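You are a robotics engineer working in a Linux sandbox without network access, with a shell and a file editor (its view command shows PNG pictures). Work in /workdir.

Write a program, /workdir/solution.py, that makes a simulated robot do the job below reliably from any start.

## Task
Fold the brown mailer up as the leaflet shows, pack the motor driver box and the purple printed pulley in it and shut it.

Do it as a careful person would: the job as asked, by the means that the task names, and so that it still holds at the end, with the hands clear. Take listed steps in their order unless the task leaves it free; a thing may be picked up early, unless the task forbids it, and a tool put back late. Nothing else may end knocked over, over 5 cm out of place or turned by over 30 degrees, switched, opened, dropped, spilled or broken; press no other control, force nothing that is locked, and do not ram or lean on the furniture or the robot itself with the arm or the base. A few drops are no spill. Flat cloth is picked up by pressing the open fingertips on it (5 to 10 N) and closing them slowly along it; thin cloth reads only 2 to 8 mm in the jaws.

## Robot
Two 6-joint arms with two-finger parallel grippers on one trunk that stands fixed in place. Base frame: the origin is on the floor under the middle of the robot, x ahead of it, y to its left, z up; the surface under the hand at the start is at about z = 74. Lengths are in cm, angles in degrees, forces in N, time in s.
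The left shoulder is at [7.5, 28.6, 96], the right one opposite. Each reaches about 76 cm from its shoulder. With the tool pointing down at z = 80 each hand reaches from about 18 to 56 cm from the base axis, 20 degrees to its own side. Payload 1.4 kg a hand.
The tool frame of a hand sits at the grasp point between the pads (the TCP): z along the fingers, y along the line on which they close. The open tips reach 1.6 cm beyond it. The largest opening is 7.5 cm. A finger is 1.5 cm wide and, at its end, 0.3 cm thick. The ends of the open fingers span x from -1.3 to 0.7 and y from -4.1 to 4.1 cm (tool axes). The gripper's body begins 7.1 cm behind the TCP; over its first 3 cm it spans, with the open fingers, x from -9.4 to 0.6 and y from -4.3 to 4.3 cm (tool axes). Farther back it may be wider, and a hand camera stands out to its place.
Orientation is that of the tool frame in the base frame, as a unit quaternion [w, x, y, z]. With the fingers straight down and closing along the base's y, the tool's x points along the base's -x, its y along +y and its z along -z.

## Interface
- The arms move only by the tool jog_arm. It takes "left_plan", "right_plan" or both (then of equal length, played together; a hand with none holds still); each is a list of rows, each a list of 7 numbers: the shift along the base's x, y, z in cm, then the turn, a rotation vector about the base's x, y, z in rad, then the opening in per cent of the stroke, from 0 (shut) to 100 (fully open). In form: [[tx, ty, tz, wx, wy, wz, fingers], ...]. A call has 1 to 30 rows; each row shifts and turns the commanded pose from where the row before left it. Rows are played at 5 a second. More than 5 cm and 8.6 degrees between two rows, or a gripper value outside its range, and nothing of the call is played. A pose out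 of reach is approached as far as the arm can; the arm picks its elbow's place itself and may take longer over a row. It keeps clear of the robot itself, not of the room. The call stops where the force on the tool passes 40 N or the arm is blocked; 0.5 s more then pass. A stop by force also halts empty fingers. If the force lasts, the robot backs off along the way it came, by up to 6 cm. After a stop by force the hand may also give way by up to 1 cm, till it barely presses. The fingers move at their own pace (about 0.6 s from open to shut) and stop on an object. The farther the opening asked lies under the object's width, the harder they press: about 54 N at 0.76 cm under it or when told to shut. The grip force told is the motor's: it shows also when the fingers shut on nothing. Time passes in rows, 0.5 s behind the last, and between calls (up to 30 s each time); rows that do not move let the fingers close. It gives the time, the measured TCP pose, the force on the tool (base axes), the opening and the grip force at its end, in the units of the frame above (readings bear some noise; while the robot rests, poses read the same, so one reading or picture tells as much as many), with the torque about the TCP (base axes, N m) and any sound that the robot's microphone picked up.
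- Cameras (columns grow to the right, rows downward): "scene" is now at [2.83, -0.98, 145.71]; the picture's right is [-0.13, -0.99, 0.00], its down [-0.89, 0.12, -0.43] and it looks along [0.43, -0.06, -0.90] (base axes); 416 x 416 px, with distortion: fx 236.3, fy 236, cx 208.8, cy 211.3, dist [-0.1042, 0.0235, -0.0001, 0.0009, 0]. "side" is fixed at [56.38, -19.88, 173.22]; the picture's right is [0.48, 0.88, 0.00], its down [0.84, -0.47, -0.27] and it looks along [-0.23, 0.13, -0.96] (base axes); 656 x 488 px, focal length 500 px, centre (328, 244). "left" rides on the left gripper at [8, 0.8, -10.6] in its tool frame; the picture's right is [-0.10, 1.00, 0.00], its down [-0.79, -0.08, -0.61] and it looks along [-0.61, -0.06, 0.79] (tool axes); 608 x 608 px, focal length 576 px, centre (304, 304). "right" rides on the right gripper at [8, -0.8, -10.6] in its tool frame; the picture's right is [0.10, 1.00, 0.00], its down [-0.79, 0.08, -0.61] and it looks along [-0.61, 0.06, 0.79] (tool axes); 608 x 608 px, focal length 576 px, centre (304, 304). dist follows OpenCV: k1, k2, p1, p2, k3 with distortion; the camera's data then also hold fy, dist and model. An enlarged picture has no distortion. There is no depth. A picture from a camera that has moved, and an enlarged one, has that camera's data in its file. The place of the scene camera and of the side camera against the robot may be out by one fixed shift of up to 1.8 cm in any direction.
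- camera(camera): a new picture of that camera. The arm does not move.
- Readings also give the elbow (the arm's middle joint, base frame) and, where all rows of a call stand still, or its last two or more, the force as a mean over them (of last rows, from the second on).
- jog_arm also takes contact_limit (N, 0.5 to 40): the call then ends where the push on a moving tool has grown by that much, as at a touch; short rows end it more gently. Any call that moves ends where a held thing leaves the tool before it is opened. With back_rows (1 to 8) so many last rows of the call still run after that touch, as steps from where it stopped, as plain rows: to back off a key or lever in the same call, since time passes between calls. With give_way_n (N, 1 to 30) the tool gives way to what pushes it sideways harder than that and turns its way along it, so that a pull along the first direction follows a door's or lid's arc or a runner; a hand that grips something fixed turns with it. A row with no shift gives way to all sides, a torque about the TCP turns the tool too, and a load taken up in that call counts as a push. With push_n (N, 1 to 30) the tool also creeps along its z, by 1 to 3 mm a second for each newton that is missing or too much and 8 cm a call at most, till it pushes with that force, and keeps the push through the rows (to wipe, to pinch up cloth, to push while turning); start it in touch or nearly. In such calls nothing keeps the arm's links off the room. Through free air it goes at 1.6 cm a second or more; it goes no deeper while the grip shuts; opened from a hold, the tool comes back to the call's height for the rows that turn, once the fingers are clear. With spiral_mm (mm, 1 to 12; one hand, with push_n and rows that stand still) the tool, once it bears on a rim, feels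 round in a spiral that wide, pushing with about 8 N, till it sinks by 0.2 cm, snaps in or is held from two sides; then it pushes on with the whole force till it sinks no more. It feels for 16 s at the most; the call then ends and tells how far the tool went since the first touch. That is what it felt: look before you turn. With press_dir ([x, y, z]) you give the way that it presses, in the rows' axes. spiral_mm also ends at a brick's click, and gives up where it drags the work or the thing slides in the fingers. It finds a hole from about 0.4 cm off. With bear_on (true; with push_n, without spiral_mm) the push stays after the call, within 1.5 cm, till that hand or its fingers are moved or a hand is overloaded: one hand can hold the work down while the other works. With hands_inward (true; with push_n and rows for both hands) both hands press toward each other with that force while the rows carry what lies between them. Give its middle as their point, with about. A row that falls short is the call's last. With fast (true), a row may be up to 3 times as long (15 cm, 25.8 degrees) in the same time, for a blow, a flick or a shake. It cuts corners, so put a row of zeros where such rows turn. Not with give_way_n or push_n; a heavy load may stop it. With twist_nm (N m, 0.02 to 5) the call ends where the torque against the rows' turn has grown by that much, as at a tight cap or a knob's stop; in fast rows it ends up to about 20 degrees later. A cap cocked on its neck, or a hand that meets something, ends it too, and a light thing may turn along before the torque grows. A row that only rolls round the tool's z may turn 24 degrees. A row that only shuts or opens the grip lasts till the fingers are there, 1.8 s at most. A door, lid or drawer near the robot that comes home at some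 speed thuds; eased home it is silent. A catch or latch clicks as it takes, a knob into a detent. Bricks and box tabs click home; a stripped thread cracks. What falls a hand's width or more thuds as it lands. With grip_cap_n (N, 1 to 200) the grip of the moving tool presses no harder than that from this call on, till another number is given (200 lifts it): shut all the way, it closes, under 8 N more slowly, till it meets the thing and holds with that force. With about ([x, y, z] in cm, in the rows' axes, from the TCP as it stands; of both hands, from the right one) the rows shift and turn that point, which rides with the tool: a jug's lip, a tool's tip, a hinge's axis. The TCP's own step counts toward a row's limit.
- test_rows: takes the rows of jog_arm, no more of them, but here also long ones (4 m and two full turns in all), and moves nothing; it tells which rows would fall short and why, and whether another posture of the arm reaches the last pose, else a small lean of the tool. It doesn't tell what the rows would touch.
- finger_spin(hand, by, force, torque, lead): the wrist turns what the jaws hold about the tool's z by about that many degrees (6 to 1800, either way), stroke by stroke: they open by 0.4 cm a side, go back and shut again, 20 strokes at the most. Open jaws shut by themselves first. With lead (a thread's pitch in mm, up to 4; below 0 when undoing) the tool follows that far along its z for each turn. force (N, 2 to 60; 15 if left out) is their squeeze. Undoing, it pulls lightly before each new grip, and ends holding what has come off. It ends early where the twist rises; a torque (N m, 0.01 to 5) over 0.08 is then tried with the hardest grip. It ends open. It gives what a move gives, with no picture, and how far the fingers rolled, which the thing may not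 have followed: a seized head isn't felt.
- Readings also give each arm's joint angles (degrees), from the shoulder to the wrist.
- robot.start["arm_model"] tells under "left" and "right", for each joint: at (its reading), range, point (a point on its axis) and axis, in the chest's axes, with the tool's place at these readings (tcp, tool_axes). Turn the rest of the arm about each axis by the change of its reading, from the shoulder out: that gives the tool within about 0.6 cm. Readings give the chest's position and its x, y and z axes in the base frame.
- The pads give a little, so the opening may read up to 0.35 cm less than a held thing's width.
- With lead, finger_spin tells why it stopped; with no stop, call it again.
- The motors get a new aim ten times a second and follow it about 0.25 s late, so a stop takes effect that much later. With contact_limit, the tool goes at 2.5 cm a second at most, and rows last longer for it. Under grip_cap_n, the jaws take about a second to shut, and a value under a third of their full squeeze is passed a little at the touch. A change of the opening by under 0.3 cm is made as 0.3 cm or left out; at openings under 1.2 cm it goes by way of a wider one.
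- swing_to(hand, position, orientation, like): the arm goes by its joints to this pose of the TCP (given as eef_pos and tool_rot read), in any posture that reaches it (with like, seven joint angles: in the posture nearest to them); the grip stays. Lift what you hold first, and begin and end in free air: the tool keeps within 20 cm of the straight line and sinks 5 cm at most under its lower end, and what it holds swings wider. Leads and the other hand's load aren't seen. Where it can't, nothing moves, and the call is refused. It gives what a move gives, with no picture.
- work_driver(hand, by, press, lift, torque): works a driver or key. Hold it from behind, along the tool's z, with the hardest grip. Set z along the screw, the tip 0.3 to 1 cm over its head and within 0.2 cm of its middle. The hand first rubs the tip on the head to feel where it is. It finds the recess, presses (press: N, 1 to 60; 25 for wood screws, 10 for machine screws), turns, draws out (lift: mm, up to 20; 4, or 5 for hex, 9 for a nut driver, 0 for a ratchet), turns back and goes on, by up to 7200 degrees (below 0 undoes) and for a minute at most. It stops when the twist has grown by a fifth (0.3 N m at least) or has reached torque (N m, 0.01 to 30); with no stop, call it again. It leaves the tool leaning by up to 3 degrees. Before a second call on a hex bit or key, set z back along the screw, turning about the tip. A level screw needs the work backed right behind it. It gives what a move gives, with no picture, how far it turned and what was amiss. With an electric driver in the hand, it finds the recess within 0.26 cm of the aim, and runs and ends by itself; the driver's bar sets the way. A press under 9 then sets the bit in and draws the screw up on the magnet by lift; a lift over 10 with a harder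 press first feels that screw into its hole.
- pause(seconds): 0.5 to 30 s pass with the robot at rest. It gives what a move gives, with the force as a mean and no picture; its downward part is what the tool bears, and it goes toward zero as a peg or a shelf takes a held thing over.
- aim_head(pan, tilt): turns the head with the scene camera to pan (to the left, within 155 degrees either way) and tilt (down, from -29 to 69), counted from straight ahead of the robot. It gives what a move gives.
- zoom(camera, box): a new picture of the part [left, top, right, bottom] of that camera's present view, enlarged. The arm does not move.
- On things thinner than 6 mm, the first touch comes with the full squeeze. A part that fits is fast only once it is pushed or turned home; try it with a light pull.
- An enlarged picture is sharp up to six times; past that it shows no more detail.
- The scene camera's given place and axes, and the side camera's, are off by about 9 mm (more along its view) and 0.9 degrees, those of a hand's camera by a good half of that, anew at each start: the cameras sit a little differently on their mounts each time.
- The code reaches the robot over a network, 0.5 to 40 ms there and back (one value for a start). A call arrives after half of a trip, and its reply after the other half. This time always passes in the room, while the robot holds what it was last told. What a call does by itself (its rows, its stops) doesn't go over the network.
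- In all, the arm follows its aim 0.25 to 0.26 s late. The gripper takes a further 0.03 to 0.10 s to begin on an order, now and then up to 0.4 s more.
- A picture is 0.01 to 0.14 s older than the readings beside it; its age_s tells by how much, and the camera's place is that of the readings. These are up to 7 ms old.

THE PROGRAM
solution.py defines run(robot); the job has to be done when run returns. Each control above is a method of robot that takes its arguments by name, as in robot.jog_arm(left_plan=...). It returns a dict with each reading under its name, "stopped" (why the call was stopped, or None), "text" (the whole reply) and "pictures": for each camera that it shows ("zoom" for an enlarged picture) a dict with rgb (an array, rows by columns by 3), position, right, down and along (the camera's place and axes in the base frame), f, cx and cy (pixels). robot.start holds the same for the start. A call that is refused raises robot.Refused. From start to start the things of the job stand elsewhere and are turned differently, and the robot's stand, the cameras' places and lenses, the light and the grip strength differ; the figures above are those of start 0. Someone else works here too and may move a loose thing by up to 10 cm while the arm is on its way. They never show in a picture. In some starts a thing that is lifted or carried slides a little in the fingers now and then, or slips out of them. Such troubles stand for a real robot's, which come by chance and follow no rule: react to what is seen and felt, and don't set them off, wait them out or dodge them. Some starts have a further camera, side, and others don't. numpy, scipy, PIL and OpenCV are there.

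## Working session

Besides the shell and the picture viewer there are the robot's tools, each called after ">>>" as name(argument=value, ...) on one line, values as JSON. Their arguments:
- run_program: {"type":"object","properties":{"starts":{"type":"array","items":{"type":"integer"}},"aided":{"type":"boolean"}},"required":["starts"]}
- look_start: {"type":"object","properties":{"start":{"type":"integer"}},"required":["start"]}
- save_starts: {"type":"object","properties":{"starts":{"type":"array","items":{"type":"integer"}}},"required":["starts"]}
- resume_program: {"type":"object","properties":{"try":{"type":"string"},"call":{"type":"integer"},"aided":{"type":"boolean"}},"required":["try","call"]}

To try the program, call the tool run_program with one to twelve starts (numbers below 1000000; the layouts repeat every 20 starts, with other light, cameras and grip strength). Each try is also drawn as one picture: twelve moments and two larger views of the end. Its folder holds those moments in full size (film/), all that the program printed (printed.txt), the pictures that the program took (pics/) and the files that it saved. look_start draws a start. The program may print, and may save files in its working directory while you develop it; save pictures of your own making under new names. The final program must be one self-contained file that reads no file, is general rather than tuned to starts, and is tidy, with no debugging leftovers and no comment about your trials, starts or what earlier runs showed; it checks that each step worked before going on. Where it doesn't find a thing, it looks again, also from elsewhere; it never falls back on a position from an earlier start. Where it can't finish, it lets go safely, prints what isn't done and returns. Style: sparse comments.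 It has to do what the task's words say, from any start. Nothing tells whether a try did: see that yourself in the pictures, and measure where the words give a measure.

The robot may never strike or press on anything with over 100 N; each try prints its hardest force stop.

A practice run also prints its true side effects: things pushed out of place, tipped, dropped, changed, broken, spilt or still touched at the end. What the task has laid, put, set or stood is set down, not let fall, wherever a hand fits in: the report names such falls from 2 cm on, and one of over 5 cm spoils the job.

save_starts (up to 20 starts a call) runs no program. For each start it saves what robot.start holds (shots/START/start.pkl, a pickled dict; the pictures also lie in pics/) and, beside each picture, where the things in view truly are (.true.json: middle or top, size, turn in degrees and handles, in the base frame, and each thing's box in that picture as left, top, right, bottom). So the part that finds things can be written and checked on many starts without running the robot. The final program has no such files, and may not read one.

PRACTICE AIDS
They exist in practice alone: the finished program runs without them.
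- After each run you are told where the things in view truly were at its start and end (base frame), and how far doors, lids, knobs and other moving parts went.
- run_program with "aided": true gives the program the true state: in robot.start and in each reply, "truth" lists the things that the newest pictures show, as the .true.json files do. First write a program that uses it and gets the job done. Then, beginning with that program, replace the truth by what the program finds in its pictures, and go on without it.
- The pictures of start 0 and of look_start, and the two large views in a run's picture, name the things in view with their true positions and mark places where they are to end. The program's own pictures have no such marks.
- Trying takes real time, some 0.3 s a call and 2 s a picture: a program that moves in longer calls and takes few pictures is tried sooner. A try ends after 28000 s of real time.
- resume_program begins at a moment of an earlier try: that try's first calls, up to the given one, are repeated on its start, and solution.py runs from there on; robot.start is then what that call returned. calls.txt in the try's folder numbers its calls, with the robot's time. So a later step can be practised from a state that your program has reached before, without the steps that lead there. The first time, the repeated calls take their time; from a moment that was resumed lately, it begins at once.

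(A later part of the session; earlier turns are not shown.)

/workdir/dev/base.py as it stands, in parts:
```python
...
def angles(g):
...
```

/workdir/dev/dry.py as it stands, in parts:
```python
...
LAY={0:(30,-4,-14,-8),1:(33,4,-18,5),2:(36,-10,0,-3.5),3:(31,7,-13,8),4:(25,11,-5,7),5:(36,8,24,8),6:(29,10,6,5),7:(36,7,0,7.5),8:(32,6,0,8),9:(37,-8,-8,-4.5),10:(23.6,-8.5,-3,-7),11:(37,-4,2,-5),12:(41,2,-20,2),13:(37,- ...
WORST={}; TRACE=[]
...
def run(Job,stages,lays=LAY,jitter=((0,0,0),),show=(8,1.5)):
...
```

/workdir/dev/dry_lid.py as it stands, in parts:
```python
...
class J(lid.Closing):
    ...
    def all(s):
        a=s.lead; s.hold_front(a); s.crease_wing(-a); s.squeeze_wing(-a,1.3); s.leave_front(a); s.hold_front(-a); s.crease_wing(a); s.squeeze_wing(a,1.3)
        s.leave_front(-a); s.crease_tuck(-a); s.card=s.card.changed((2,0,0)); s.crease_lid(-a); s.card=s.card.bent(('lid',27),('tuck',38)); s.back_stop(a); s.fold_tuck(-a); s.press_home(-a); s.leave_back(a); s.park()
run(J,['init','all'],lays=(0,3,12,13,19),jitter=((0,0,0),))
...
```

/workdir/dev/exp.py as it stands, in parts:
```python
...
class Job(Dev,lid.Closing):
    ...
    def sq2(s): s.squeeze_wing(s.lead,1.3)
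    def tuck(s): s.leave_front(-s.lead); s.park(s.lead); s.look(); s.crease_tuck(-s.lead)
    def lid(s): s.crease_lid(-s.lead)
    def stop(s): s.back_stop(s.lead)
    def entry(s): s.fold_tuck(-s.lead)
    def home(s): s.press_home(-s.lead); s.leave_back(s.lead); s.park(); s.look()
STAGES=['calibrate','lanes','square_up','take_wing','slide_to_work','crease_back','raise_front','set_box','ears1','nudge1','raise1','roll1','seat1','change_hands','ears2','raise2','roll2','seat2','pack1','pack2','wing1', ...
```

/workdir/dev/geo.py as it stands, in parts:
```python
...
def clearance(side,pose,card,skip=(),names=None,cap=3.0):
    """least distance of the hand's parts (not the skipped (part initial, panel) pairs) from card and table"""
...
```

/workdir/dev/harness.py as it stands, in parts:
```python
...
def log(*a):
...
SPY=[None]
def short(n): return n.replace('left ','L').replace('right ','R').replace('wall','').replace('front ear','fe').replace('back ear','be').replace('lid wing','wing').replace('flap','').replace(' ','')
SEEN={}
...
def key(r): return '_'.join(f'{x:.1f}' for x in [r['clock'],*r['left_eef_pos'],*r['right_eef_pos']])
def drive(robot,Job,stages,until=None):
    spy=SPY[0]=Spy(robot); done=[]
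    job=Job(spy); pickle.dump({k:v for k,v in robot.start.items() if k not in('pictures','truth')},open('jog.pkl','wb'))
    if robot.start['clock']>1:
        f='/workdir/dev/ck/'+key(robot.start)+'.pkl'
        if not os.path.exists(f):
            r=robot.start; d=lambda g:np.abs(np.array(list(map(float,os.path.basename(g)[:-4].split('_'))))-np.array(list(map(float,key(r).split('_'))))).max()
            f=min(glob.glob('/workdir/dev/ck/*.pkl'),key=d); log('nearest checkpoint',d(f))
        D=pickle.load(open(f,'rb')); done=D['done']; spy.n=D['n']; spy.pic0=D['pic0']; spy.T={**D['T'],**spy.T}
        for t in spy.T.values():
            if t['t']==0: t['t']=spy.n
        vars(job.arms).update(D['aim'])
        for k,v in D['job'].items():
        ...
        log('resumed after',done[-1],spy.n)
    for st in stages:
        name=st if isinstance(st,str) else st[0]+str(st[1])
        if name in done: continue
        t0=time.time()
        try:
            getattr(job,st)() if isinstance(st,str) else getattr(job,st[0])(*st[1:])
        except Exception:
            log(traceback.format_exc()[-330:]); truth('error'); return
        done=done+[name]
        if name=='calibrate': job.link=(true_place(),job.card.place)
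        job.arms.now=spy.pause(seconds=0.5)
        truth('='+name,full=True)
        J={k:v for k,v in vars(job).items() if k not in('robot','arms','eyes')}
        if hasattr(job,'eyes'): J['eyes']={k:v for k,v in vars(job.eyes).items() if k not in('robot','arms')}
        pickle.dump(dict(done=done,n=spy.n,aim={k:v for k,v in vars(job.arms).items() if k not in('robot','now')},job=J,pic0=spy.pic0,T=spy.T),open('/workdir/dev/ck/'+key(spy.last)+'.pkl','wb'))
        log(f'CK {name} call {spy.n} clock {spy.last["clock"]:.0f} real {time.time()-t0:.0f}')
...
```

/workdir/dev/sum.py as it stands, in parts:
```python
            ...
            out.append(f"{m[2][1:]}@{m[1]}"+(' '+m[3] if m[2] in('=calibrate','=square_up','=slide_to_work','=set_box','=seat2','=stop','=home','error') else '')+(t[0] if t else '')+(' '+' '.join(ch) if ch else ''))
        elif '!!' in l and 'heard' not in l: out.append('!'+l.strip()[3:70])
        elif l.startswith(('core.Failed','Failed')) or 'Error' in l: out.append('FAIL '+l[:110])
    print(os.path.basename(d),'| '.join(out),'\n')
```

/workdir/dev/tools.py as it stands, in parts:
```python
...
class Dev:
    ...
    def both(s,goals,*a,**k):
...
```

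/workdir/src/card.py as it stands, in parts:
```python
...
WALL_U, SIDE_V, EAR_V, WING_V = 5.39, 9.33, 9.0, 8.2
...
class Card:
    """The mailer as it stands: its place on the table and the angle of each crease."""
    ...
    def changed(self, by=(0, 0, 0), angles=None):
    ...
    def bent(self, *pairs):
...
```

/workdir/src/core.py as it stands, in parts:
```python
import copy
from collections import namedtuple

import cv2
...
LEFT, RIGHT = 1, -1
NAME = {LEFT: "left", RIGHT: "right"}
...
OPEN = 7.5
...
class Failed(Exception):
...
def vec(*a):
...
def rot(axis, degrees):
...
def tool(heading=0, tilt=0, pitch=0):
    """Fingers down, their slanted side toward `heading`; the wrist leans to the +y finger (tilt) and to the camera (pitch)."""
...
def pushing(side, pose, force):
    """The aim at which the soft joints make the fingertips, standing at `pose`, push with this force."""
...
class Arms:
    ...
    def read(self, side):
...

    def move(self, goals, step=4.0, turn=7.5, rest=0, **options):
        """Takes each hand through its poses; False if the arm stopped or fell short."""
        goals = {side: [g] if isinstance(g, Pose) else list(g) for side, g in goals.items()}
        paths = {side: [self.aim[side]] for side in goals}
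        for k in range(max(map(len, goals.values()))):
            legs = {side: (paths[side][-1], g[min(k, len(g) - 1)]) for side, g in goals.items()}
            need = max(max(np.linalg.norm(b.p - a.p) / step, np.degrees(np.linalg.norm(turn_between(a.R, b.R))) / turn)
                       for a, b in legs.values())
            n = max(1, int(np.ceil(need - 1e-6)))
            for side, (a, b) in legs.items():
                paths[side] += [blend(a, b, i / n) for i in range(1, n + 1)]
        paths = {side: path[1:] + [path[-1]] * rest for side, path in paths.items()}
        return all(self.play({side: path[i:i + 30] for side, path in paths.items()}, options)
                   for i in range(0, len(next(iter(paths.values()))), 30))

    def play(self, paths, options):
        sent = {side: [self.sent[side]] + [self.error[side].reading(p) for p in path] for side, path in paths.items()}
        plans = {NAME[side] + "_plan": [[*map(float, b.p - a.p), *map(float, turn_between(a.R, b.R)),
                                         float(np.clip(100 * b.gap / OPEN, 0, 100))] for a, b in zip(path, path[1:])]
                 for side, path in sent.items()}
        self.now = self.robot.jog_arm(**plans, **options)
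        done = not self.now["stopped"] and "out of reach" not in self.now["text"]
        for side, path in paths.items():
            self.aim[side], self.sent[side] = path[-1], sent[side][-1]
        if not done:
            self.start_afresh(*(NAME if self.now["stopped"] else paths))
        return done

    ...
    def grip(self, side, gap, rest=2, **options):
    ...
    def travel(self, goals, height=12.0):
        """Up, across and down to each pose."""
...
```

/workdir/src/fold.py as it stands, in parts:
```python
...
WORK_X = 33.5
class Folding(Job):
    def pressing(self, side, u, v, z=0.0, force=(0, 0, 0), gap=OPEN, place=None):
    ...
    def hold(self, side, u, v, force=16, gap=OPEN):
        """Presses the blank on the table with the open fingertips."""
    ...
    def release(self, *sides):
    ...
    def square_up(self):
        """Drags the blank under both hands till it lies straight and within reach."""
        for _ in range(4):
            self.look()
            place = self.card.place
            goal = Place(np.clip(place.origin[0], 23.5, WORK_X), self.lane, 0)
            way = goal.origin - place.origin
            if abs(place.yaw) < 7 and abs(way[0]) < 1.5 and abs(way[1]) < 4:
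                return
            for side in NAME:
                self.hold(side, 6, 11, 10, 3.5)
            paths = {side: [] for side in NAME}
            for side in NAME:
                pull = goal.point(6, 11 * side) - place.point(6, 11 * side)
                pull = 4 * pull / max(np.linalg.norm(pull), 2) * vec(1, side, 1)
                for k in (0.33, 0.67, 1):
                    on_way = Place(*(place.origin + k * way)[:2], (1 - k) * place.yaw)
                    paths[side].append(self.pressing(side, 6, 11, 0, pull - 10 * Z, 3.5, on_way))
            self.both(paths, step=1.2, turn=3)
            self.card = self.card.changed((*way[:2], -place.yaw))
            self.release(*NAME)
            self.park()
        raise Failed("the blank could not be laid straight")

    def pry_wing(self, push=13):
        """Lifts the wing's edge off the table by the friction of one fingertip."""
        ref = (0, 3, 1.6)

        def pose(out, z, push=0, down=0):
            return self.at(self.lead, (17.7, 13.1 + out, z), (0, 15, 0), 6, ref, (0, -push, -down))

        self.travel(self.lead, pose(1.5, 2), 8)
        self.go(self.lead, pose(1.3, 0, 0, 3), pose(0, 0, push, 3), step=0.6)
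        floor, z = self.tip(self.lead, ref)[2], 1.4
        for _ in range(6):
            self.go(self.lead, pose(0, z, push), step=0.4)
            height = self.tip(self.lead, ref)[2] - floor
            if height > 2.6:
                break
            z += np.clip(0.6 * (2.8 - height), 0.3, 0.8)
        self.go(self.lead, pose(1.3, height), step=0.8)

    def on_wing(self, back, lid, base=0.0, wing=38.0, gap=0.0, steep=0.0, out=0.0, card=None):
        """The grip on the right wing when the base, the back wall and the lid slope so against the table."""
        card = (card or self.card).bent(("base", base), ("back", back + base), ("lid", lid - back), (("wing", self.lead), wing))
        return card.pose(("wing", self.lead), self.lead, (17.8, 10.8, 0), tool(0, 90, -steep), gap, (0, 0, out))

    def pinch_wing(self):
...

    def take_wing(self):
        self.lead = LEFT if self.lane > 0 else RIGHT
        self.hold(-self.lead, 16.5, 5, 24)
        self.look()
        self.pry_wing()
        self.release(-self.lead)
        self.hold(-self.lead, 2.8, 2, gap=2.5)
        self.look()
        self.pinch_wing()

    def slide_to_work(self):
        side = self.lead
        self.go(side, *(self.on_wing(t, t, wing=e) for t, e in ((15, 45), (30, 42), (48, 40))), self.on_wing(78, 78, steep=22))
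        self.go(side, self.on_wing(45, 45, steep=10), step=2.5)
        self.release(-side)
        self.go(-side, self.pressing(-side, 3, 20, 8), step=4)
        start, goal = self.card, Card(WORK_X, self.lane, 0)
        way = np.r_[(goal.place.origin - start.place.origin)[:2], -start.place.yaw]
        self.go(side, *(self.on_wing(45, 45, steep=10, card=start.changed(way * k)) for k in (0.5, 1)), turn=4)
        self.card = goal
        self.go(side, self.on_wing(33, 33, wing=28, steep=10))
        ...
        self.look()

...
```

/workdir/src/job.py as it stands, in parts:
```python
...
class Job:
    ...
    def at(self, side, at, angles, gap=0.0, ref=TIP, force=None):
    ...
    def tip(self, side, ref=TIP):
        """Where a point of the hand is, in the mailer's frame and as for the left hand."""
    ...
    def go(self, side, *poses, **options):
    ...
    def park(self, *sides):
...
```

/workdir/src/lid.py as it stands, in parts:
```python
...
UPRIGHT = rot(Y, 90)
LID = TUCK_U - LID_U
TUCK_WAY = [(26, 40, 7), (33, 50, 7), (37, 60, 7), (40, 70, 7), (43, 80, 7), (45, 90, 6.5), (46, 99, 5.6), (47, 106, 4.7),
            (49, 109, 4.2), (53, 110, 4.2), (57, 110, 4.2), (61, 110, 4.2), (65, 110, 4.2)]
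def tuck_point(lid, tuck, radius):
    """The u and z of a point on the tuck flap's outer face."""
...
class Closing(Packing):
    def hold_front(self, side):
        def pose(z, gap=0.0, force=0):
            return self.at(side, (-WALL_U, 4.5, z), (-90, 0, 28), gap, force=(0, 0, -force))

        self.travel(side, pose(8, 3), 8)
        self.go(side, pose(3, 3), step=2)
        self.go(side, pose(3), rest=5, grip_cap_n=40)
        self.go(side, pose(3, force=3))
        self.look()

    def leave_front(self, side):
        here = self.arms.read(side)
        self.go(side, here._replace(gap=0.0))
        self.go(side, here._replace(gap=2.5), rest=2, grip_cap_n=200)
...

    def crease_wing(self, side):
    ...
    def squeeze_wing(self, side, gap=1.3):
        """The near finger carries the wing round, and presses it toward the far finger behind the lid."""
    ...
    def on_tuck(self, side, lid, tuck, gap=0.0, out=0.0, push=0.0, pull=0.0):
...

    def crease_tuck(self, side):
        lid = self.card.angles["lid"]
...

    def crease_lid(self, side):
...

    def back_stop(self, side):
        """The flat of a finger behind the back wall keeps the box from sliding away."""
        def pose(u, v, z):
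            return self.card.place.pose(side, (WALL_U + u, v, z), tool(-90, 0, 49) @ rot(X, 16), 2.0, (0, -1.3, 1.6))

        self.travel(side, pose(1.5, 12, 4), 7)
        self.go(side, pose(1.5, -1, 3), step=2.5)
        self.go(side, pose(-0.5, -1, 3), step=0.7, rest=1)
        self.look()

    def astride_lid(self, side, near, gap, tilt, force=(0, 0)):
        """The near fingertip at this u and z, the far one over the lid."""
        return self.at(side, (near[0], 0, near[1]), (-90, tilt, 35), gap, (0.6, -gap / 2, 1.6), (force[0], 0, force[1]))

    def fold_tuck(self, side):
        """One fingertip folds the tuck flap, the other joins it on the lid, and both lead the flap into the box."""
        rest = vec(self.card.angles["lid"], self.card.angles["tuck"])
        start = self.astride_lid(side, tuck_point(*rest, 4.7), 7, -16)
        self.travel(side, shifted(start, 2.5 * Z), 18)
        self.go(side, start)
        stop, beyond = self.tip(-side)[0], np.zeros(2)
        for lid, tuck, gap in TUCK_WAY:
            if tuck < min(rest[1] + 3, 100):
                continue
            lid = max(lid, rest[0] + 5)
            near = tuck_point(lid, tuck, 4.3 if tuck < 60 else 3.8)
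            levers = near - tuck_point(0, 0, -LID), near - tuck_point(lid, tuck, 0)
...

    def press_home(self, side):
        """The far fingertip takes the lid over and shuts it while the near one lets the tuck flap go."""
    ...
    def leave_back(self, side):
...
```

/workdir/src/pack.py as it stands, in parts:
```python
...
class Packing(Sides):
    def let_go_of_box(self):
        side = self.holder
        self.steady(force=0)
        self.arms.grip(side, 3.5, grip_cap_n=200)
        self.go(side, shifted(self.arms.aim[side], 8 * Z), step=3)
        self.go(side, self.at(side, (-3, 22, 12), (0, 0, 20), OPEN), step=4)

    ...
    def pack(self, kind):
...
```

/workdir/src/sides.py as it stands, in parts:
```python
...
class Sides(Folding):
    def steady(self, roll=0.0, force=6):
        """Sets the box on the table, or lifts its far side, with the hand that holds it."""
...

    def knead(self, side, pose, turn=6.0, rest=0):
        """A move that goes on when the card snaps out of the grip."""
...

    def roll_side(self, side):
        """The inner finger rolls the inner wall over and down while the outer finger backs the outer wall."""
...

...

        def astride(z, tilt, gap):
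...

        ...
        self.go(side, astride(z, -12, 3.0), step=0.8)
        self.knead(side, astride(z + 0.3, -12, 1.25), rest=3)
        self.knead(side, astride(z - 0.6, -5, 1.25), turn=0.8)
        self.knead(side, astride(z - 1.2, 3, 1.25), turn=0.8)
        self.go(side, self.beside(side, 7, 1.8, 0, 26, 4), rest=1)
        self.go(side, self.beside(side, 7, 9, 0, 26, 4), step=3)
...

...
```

```bash
cd /workdir
python3 - <<'E'
s=open('src/core.py').read()
s=s.replace("import copy\n","import copy\nimport re\n")
old=s[s.index("        return all(self.play("):s.index("    def play(self")]
s=s.replace(old,'''        for i in range(0, len(next(iter(paths.values()))), 30):
            before = dict(self.aim)
            if not self.play({side: path[i:i + 30] for side, path in paths.items()}, options):
                snapped = re.search(r"row (\\d+).*held thing left", self.now["stopped"] or "")
                if not snapped or not through:
                    return False
                remaining = {**before, **{side: path[i + int(snapped[1]) - 1:] for side, path in paths.items()}}
                return self.move(remaining, through=through - 1, **options)
        return True

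''')
s=s.replace('''    def move(self, goals, step=4.0, turn=7.5, rest=0, **options):
        """Takes each hand through its poses; False if the arm stopped or fell short."""''','''    def move(self, goals, step=4.0, turn=7.5, rest=0, through=3, **options):
        """Takes each hand through its poses, also `through` so many snaps out of its grip; False if it stopped or fell short."""''')
open('src/core.py','w').write(s)

s=open('src/sides.py').read()
a=s.index("    def knead("); b=s.index("    def roll_side")
s=s[:a]+s[b:]
s=s.replace('''        self.knead(side, astride(z + 0.3, -12, 1.25), rest=3)
        self.knead(side, astride(z - 0.6, -5, 1.25), turn=0.8)
        self.knead(side, astride(z - 1.2, 3, 1.25), turn=0.8)
''','''        self.go(side, astride(z + 0.3, -12, 1.25), step=1.0, rest=4)
        self.go(side, astride(z - 0.6, -5, 1.25), step=1.0, turn=0.8, rest=2)
        self.go(side, astride(z - 1.2, 3, 1.25), step=1.0, turn=0.8, rest=2)
''')
open('src/sides.py','w').write(s)

s=open('src/pack.py').read()
s=s.replace('''        side = self.holder
        self.steady(force=0)
''','''        side = self.holder
        self.go(-side, self.at(-side, (-3, 22, 12), (0, 0, 20), OPEN), step=4, turn=7.5)
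        self.steady(force=0)
''')
open('src/pack.py','w').write(s)

s=open('src/fold.py').read()
a=s.index("    def pry_wing"); b=s.index("    def on_wing")
s=s[:a]+'''    def pry_wing(self, held):
        """Lifts the wing's edge off the table by the friction of one fingertip; False if that slipped."""
        side, ref = self.lead, (0, 2.25, 1.6)

        def poses(out, z, push=0.0, down=0):
            against = self.card.place.R @ vec(0, 0.45 * push * side, -24)
            return {side: self.at(side, (17.7, 13.1 + out, z), (0, 15, 0), 4.5, ref, (0, -push, -down)), -side: pushing(-side, held, against)}

        self.travel(side, poses(1.5, 2)[side], 6)
        self.both(poses(1.3, 0, 0, 3), step=0.6)
        self.both(poses(0, 0, 19, 3), step=0.6)
        start, z, height = self.tip(side, ref), 1.0, 0.0
        for _ in range(7):
            self.both(poses(0, z, np.interp(height, (1.3, 2.3), (19, 12))), step=0.4)
            _, inward, height = (self.tip(side, ref) - start) * (1, -1, 1)
            if height > 2.6 or inward > 2:
                break
            z += np.clip(0.6 * (2.8 - height), 0.3, 0.6)
        self.both(poses(1.3, height), step=1.2)
        return inward < 2

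'''+s[b:]
a=s.index("    def take_wing"); b=s.index("    def slide_to_work")
s=s[:a]+'''    def take_wing(self):
        side = self.lead = LEFT if self.lane > 0 else RIGHT
        for _ in range(4):
            held = self.pressing(-side, 16.5, 5)
            self.hold(-side, 16.5, 5, 24)
            self.look()
            self.pry_wing(held) or self.pry_wing(held)
            self.release(-side)
            self.hold(-side, 2.8, 2, gap=2.5)
            self.look()
            self.pinch_wing()
            if self.arms.read(side).gap > 0.1:
                return
            self.arms.grip(side, 4)
            self.go(side, self.at(side, (17.8, 17, 6), (0, 25, 0), 4), step=2.5)
            self.release(-side)
            self.look()
        raise Failed("the lid's wing could not be lifted")

'''+s[b:]
s=s.replace("np.clip(place.origin[0], 23.5, WORK_X)","np.clip(place.origin[0], 23.5, 31)")
open('src/fold.py','w').write(s)

s=open('src/lid.py').read()
a=s.index("    def crease_tuck"); b=s.index("    def astride_lid")
s=s[:a]+'''    def back_stop(self, side):
        """The flat of a finger behind the back wall keeps the box from sliding away."""
        def pose(u, v, z):
            return self.card.place.pose(side, (WALL_U + u, v, z), tool(-90, 0, 49) @ rot(X, 18), 3.6, (0, -2.1, 1.6))

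        self.travel(side, pose(1.5, 13, 4), 7)
        self.go(side, pose(1.5, -1, 3), step=2.5)
        self.go(side, pose(-0.5, -1, 3), step=0.7, rest=1)
        self.look()

    def crease_tuck(self, side):
        lid = self.card.angles["lid"]
        self.travel(side, self.on_tuck(side, lid, 0, 4, 11))
        self.go(side, self.on_tuck(side, lid, 0, 4), step=2)
        self.go(side, self.on_tuck(side, lid, 0), rest=4)
        self.go(side, *(self.on_tuck(side, 2, tuck, push=3, pull=-min(2, tuck / 10)) for tuck in (5, 25, 50, 78)))
        self.go(side, self.on_tuck(side, 2, 60, push=2, pull=-1), self.on_tuck(side, 2, 38))
        self.go(side, self.on_tuck(side, 2, 38, 6), rest=2)
        self.go(side, self.on_tuck(side, 2, 38, 6, 9), step=2.5)
        self.look()

'''+s[b:]
s=s.replace("TUCK_WAY = [(26, 40, 7), (33, 50, 7), (37, 60, 7),","TUCK_WAY = [(9, 42, 7), (16, 48, 7), (23, 53, 7), (30, 57, 7), (36, 62, 7),")
s=s.replace("tuck_point(lid, tuck, 4.3 if tuck < 60 else 3.8)","tuck_point(lid, tuck, np.interp(tuck, (50, 70), (4.3, 3.8)))")
s=s.replace("tuck_point(*rest, 4.7), 7, -16)","tuck_point(*rest, 4.4), 7, -16)")
open('src/lid.py','w').write(s)
s=open('dev/exp.py').read()
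s=s.replace("    def tuck(s): s.leave_front(-s.lead); s.park(s.lead); s.look(); s.crease_tuck(-s.lead)\n    def lid(s): s.crease_lid(-s.lead)\n    def stop(s): s.back_stop(s.lead)\n","    def stop(s): s.leave_front(-s.lead); s.look(); s.back_stop(s.lead)\n    def tuck(s): s.crease_tuck(-s.lead)\n").replace("'tuck','lid','stop',","'stop','tuck',")
open('dev/exp.py','w').write(s)
s=open('dev/dry_lid.py').read()
s=s.replace("s.crease_tuck(-a); s.card=s.card.changed((2,0,0)); s.crease_lid(-a); s.card=s.card.bent(('lid',27),('tuck',38)); s.back_stop(a);","s.card=s.card.changed((1.5,0,0)).bent(*((('wing',k),90) for k in NAME)); s.back_stop(a); print(geo.clearance(a,s.arms.aim[a],s.card.changed((-.6,0,0)),names='bmc')); s.crease_tuck(-a); s.card=s.card.bent(('lid',2),('tuck',36));").replace("; s.park()","")
open('dev/dry_lid.py','w').write(s)
E
python3 dev/dry_lid.py; cat > dev/dry_fold.py <<'E'
import sys; sys.path[:0]=['/workdir/dev']
from dry import *
import dry, lid, geo
class J(lid.Closing):
    def look(s,*a,**k): pass
    def all(s):
        s.lead=LEFT if s.lane>0 else RIGHT; k=s.lead; held=s.pressing(-k,16.5,5); s.hold(-k,16.5,5,24); s.pry_wing(held); s.release(-k); s.hold(-k,2.8,2,gap=2.5); s.pinch_wing(); s.slide_to_work()
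for x in (23,31,32.5):
    dry.WORST.clear(); dry.TRACE.clear()
    lays={i:(x,l+dy,w,l) for i,(l,dy,w) in enumerate((l,dy,w) for l in (.1,8) for dy in(-4,4) for w in(-7,7))}; dry.LAY.update(lays)
    run(J,['all'],lays=lays,show=(4,1))
E
python3 dev/dry_fold.py
```

```text
(np.float64(0.2274099128537032), 'body/lid')
(np.float64(0.2274099128537032), 'body/lid')
(np.float64(0.2274099128537032), 'body/lid')
(np.float64(0.2274099128537032), 'body/lid')
(np.float64(0.2274099128537032), 'body/lid')
time 111
squeeze_wing53<all13 joint (4, 0, -1, (-12, 39, 93, 69, 30, -114)) stand 8.5 0
back_stop69<all14 joint (0, 0, -1, (-1, 63, 56, 88, 45, -111)) stand 19.2 0
back_stop70<all14 joint (7, 0, -1, (2, 65, 59, 81, 43, -107)) stand 26.3 0
leave_back125<all14 joint (2, 0, -1, (-1, 64, 57, 86, 45, -111)) stand 26.3 0
apart {'crease_wing41<all13': 3.3, 'crease_tuck77<all14': 3.6, 'crease_tuck78<all14': 3.6, 'crease_tuck80<all14': 3.8, 'fold_tuck105<all14': 2.3}
time 49
hold13<all7 joint (25, 0, -1, (43, 22, 150, -10, 71, -35)) stand -0.7 0
slide_to_work99<all7 joint (3, 3, 1, (19, -24, 172, -25, 63, -6)) stand 0.0 1
release17<slide_to_work101 joint (25, 0, -1, (43, 19, 150, -5, 72, -35)) stand -0.7 0
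slide_to_work102<all7 joint (19, 0, -1, (25, -6, 156, 16, 64, -53)) stand -0.5 2
time 50
time 50
pry_wing51<all7 joint (-5, 0, 1, (21, 82, 14, 81, 75, 15)) stand 11.6 0
pry_wing52<all7 joint (-3, 0, 1, (21, 84, 14, 78, 76, 15)) stand 18.7 6
pry_wing53<all7 joint (-5, 0, 1, (29, 86, 14, 71, 60, 20)) stand 18.7 6
pry_wing56<all7 joint (-6, 0, 1, (28, 83, 14, 73, 61, 20)) stand 19.0 6
pry_wing61<all7 joint (-5, 0, 1, (21, 83, 14, 80, 75, 15)) stand 18.7 6
pinch_wing73<all7 joint (-5, 0, 1, (21, 83, 14, 80, 75, 15)) stand 20.6 1
```

```bash
cd /workdir && cat > dev/dry_lid.py <<'E'
import sys; sys.path[:0]=['/workdir/dev']
from dry import *
import dry, lid, geo
class J(lid.Closing):
    def look(s,*a,**k): pass
    def init(s):
        s.lead=a=LEFT
        A={'back':89.5,'front':89.5}
        for k in NAME: A.update({('outer',k):90,('top',k):80,('inner',k):99,('front ear',k):90,('back ear',k):90})
        s.card=s.card.changed(angles=A); s.arms.move({k:s.at(k,(-3,22,11),(0,0,26)) for k in NAME})
    def wings(s):
        a=s.lead; s.hold_front(a); s.crease_wing(-a); s.squeeze_wing(-a); s.leave_front(a); s.hold_front(-a); s.crease_wing(a); s.squeeze_wing(a); s.leave_front(-a)
    def all(s):
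        a=s.lead; s.back_stop(a); s.crease_tuck(-a); s.card=s.card.bent(('lid',2),('tuck',36)); s.fold_tuck(-a); s.press_home(-a); s.leave_back(a)
for x in (33,35,37,39):
  for y in (-4,0,4,8):
    dry.WORST.clear(); dry.TRACE.clear()
    lays={i:(x,y,w,1) for i,w in enumerate((-4,4))}; dry.LAY.update(lays)
    import io,contextlib
    with contextlib.redirect_stdout(io.StringIO()): run(J,['init','wings','all'],lays=lays,show=(4,1))
    g={}
    for k,w in dry.WORST.items():
        n=k.split('<')[0].rstrip('0123456789'); g[n]=np.minimum(g.get(n,(99,99)),(w[0][0],w[1][0]))
    print(x,y,{n:tuple(v.tolist()) for n,v in g.items() if v[0]<8 or v[1]<1.5})
E
python3 dev/dry_lid.py
```

```text
33 -4 {'crease_tuck': (1.0, 3.3), 'press_home': (20.0, 1.1)}
33 0 {'press_home': (27.0, 1.1)}
33 4 {'press_home': (36.0, 1.1)}
33 8 {'squeeze_wing': (-3.0, 3.4), 'back_stop': (1.0, 14.5), 'press_home': (39.0, 1.0), 'leave_back': (4.0, 20.1)}
35 -4 {'crease_tuck': (4.0, 5.0)}
35 0 {}
35 4 {'back_stop': (6.0, 16.4)}
35 8 {'squeeze_wing': (-2.0, 5.4), 'back_stop': (1.0, 16.4), 'leave_back': (3.0, 22.1)}
37 -4 {'crease_tuck': (6.0, 6.8)}
37 0 {'back_stop': (5.0, 18.3), 'leave_back': (7.0, 24.1)}
37 4 {'back_stop': (0.0, 18.3), 'leave_back': (2.0, 24.1)}
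37 8 {'squeeze_wing': (-1.0, 7.3), 'back_stop': (-5.0, 18.3), 'leave_back': (-3.0, 24.1)}
39 -4 {'back_stop': (-8.0, 20.2), 'leave_back': (-8.0, 26.1)}
39 0 {'back_stop': (-4.0, 20.2), 'leave_back': (-2.0, 26.1)}
39 4 {'back_stop': (-9.0, 20.2), 'leave_back': (-6.0, 26.1)}
39 8 {'squeeze_wing': (0.0, 9.3), 'back_stop': (-14.0, 20.2), 'leave_back': (-12.0, 26.1)}
```

```bash
cd /workdir && python3 - <<'E'
s=open('src/lid.py').read()
a=s.index("    def hold_front"); b=s.index("    def leave_front")
s=s[:a]+'''    def hold_front(self, side):
        """Takes the box by its front wall and slides it to where both hands reach its lid."""
        def pose(z, gap=0.0, force=0):
            return self.at(side, (-WALL_U, 4.5, z), (-90, 0, 28), gap, force=(0, 0, -force))

        self.travel(side, pose(8, 3), 8)
        self.go(side, pose(3.3, 3), step=2)
        self.go(side, pose(3.3), rest=5, grip_cap_n=40)
        self.card = Card(CLOSING_X, 0, 0, self.card.angles)
        self.go(side, pose(3.3), pose(3.3, force=3), step=1.0, turn=3)
        self.look()

'''+s[b:]
s=s.replace("LID = TUCK_U - LID_U\n","CLOSING_X, LID = 34.5, TUCK_U - LID_U\n")
open('src/lid.py','w').write(s)
s=open('src/fold.py').read()
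s=s.replace("np.clip(place.origin[0], 23.5, 31)","np.clip(place.origin[0], 24.6, 30)").replace("abs(way[0]) < 1.5","abs(way[0]) < 1.3")
open('src/fold.py','w').write(s)
s=open('dev/harness.py').read()
s=s.replace("def drive(robot,Job,stages,until=None):\n","def drive(robot,Job,stages,until=None):\n    try: drive_(robot,Job,stages,until)\n    finally: robot.aim_head(pan=150,tilt=-25)\ndef drive_(robot,Job,stages,until=None):\n")
s=s.replace("log(traceback.format_exc()[-330:])","log('FAIL',*[f'{f.name}{f.lineno}' for f in traceback.extract_tb(sys.exc_info()[2])[1:] if f.name not in('both','go')],repr(sys.exc_info()[1])[:150])")
open('dev/harness.py','w').write(s)
s=open('dev/sum.py').read()
s=s.replace("elif l.startswith(('core.Failed','Failed')) or 'Error' in l: out.append('FAIL '+l[:110])","elif l.startswith('FAIL'): out.append(l[:170])").replace("'heard' not in l:","'heard' not in l and 'held thing' not in l:")
open('dev/sum.py','w').write(s)
E
python3 -c "
import sys; sys.path[:0]=['dev']; import exp"
```

```text
(no output)
```

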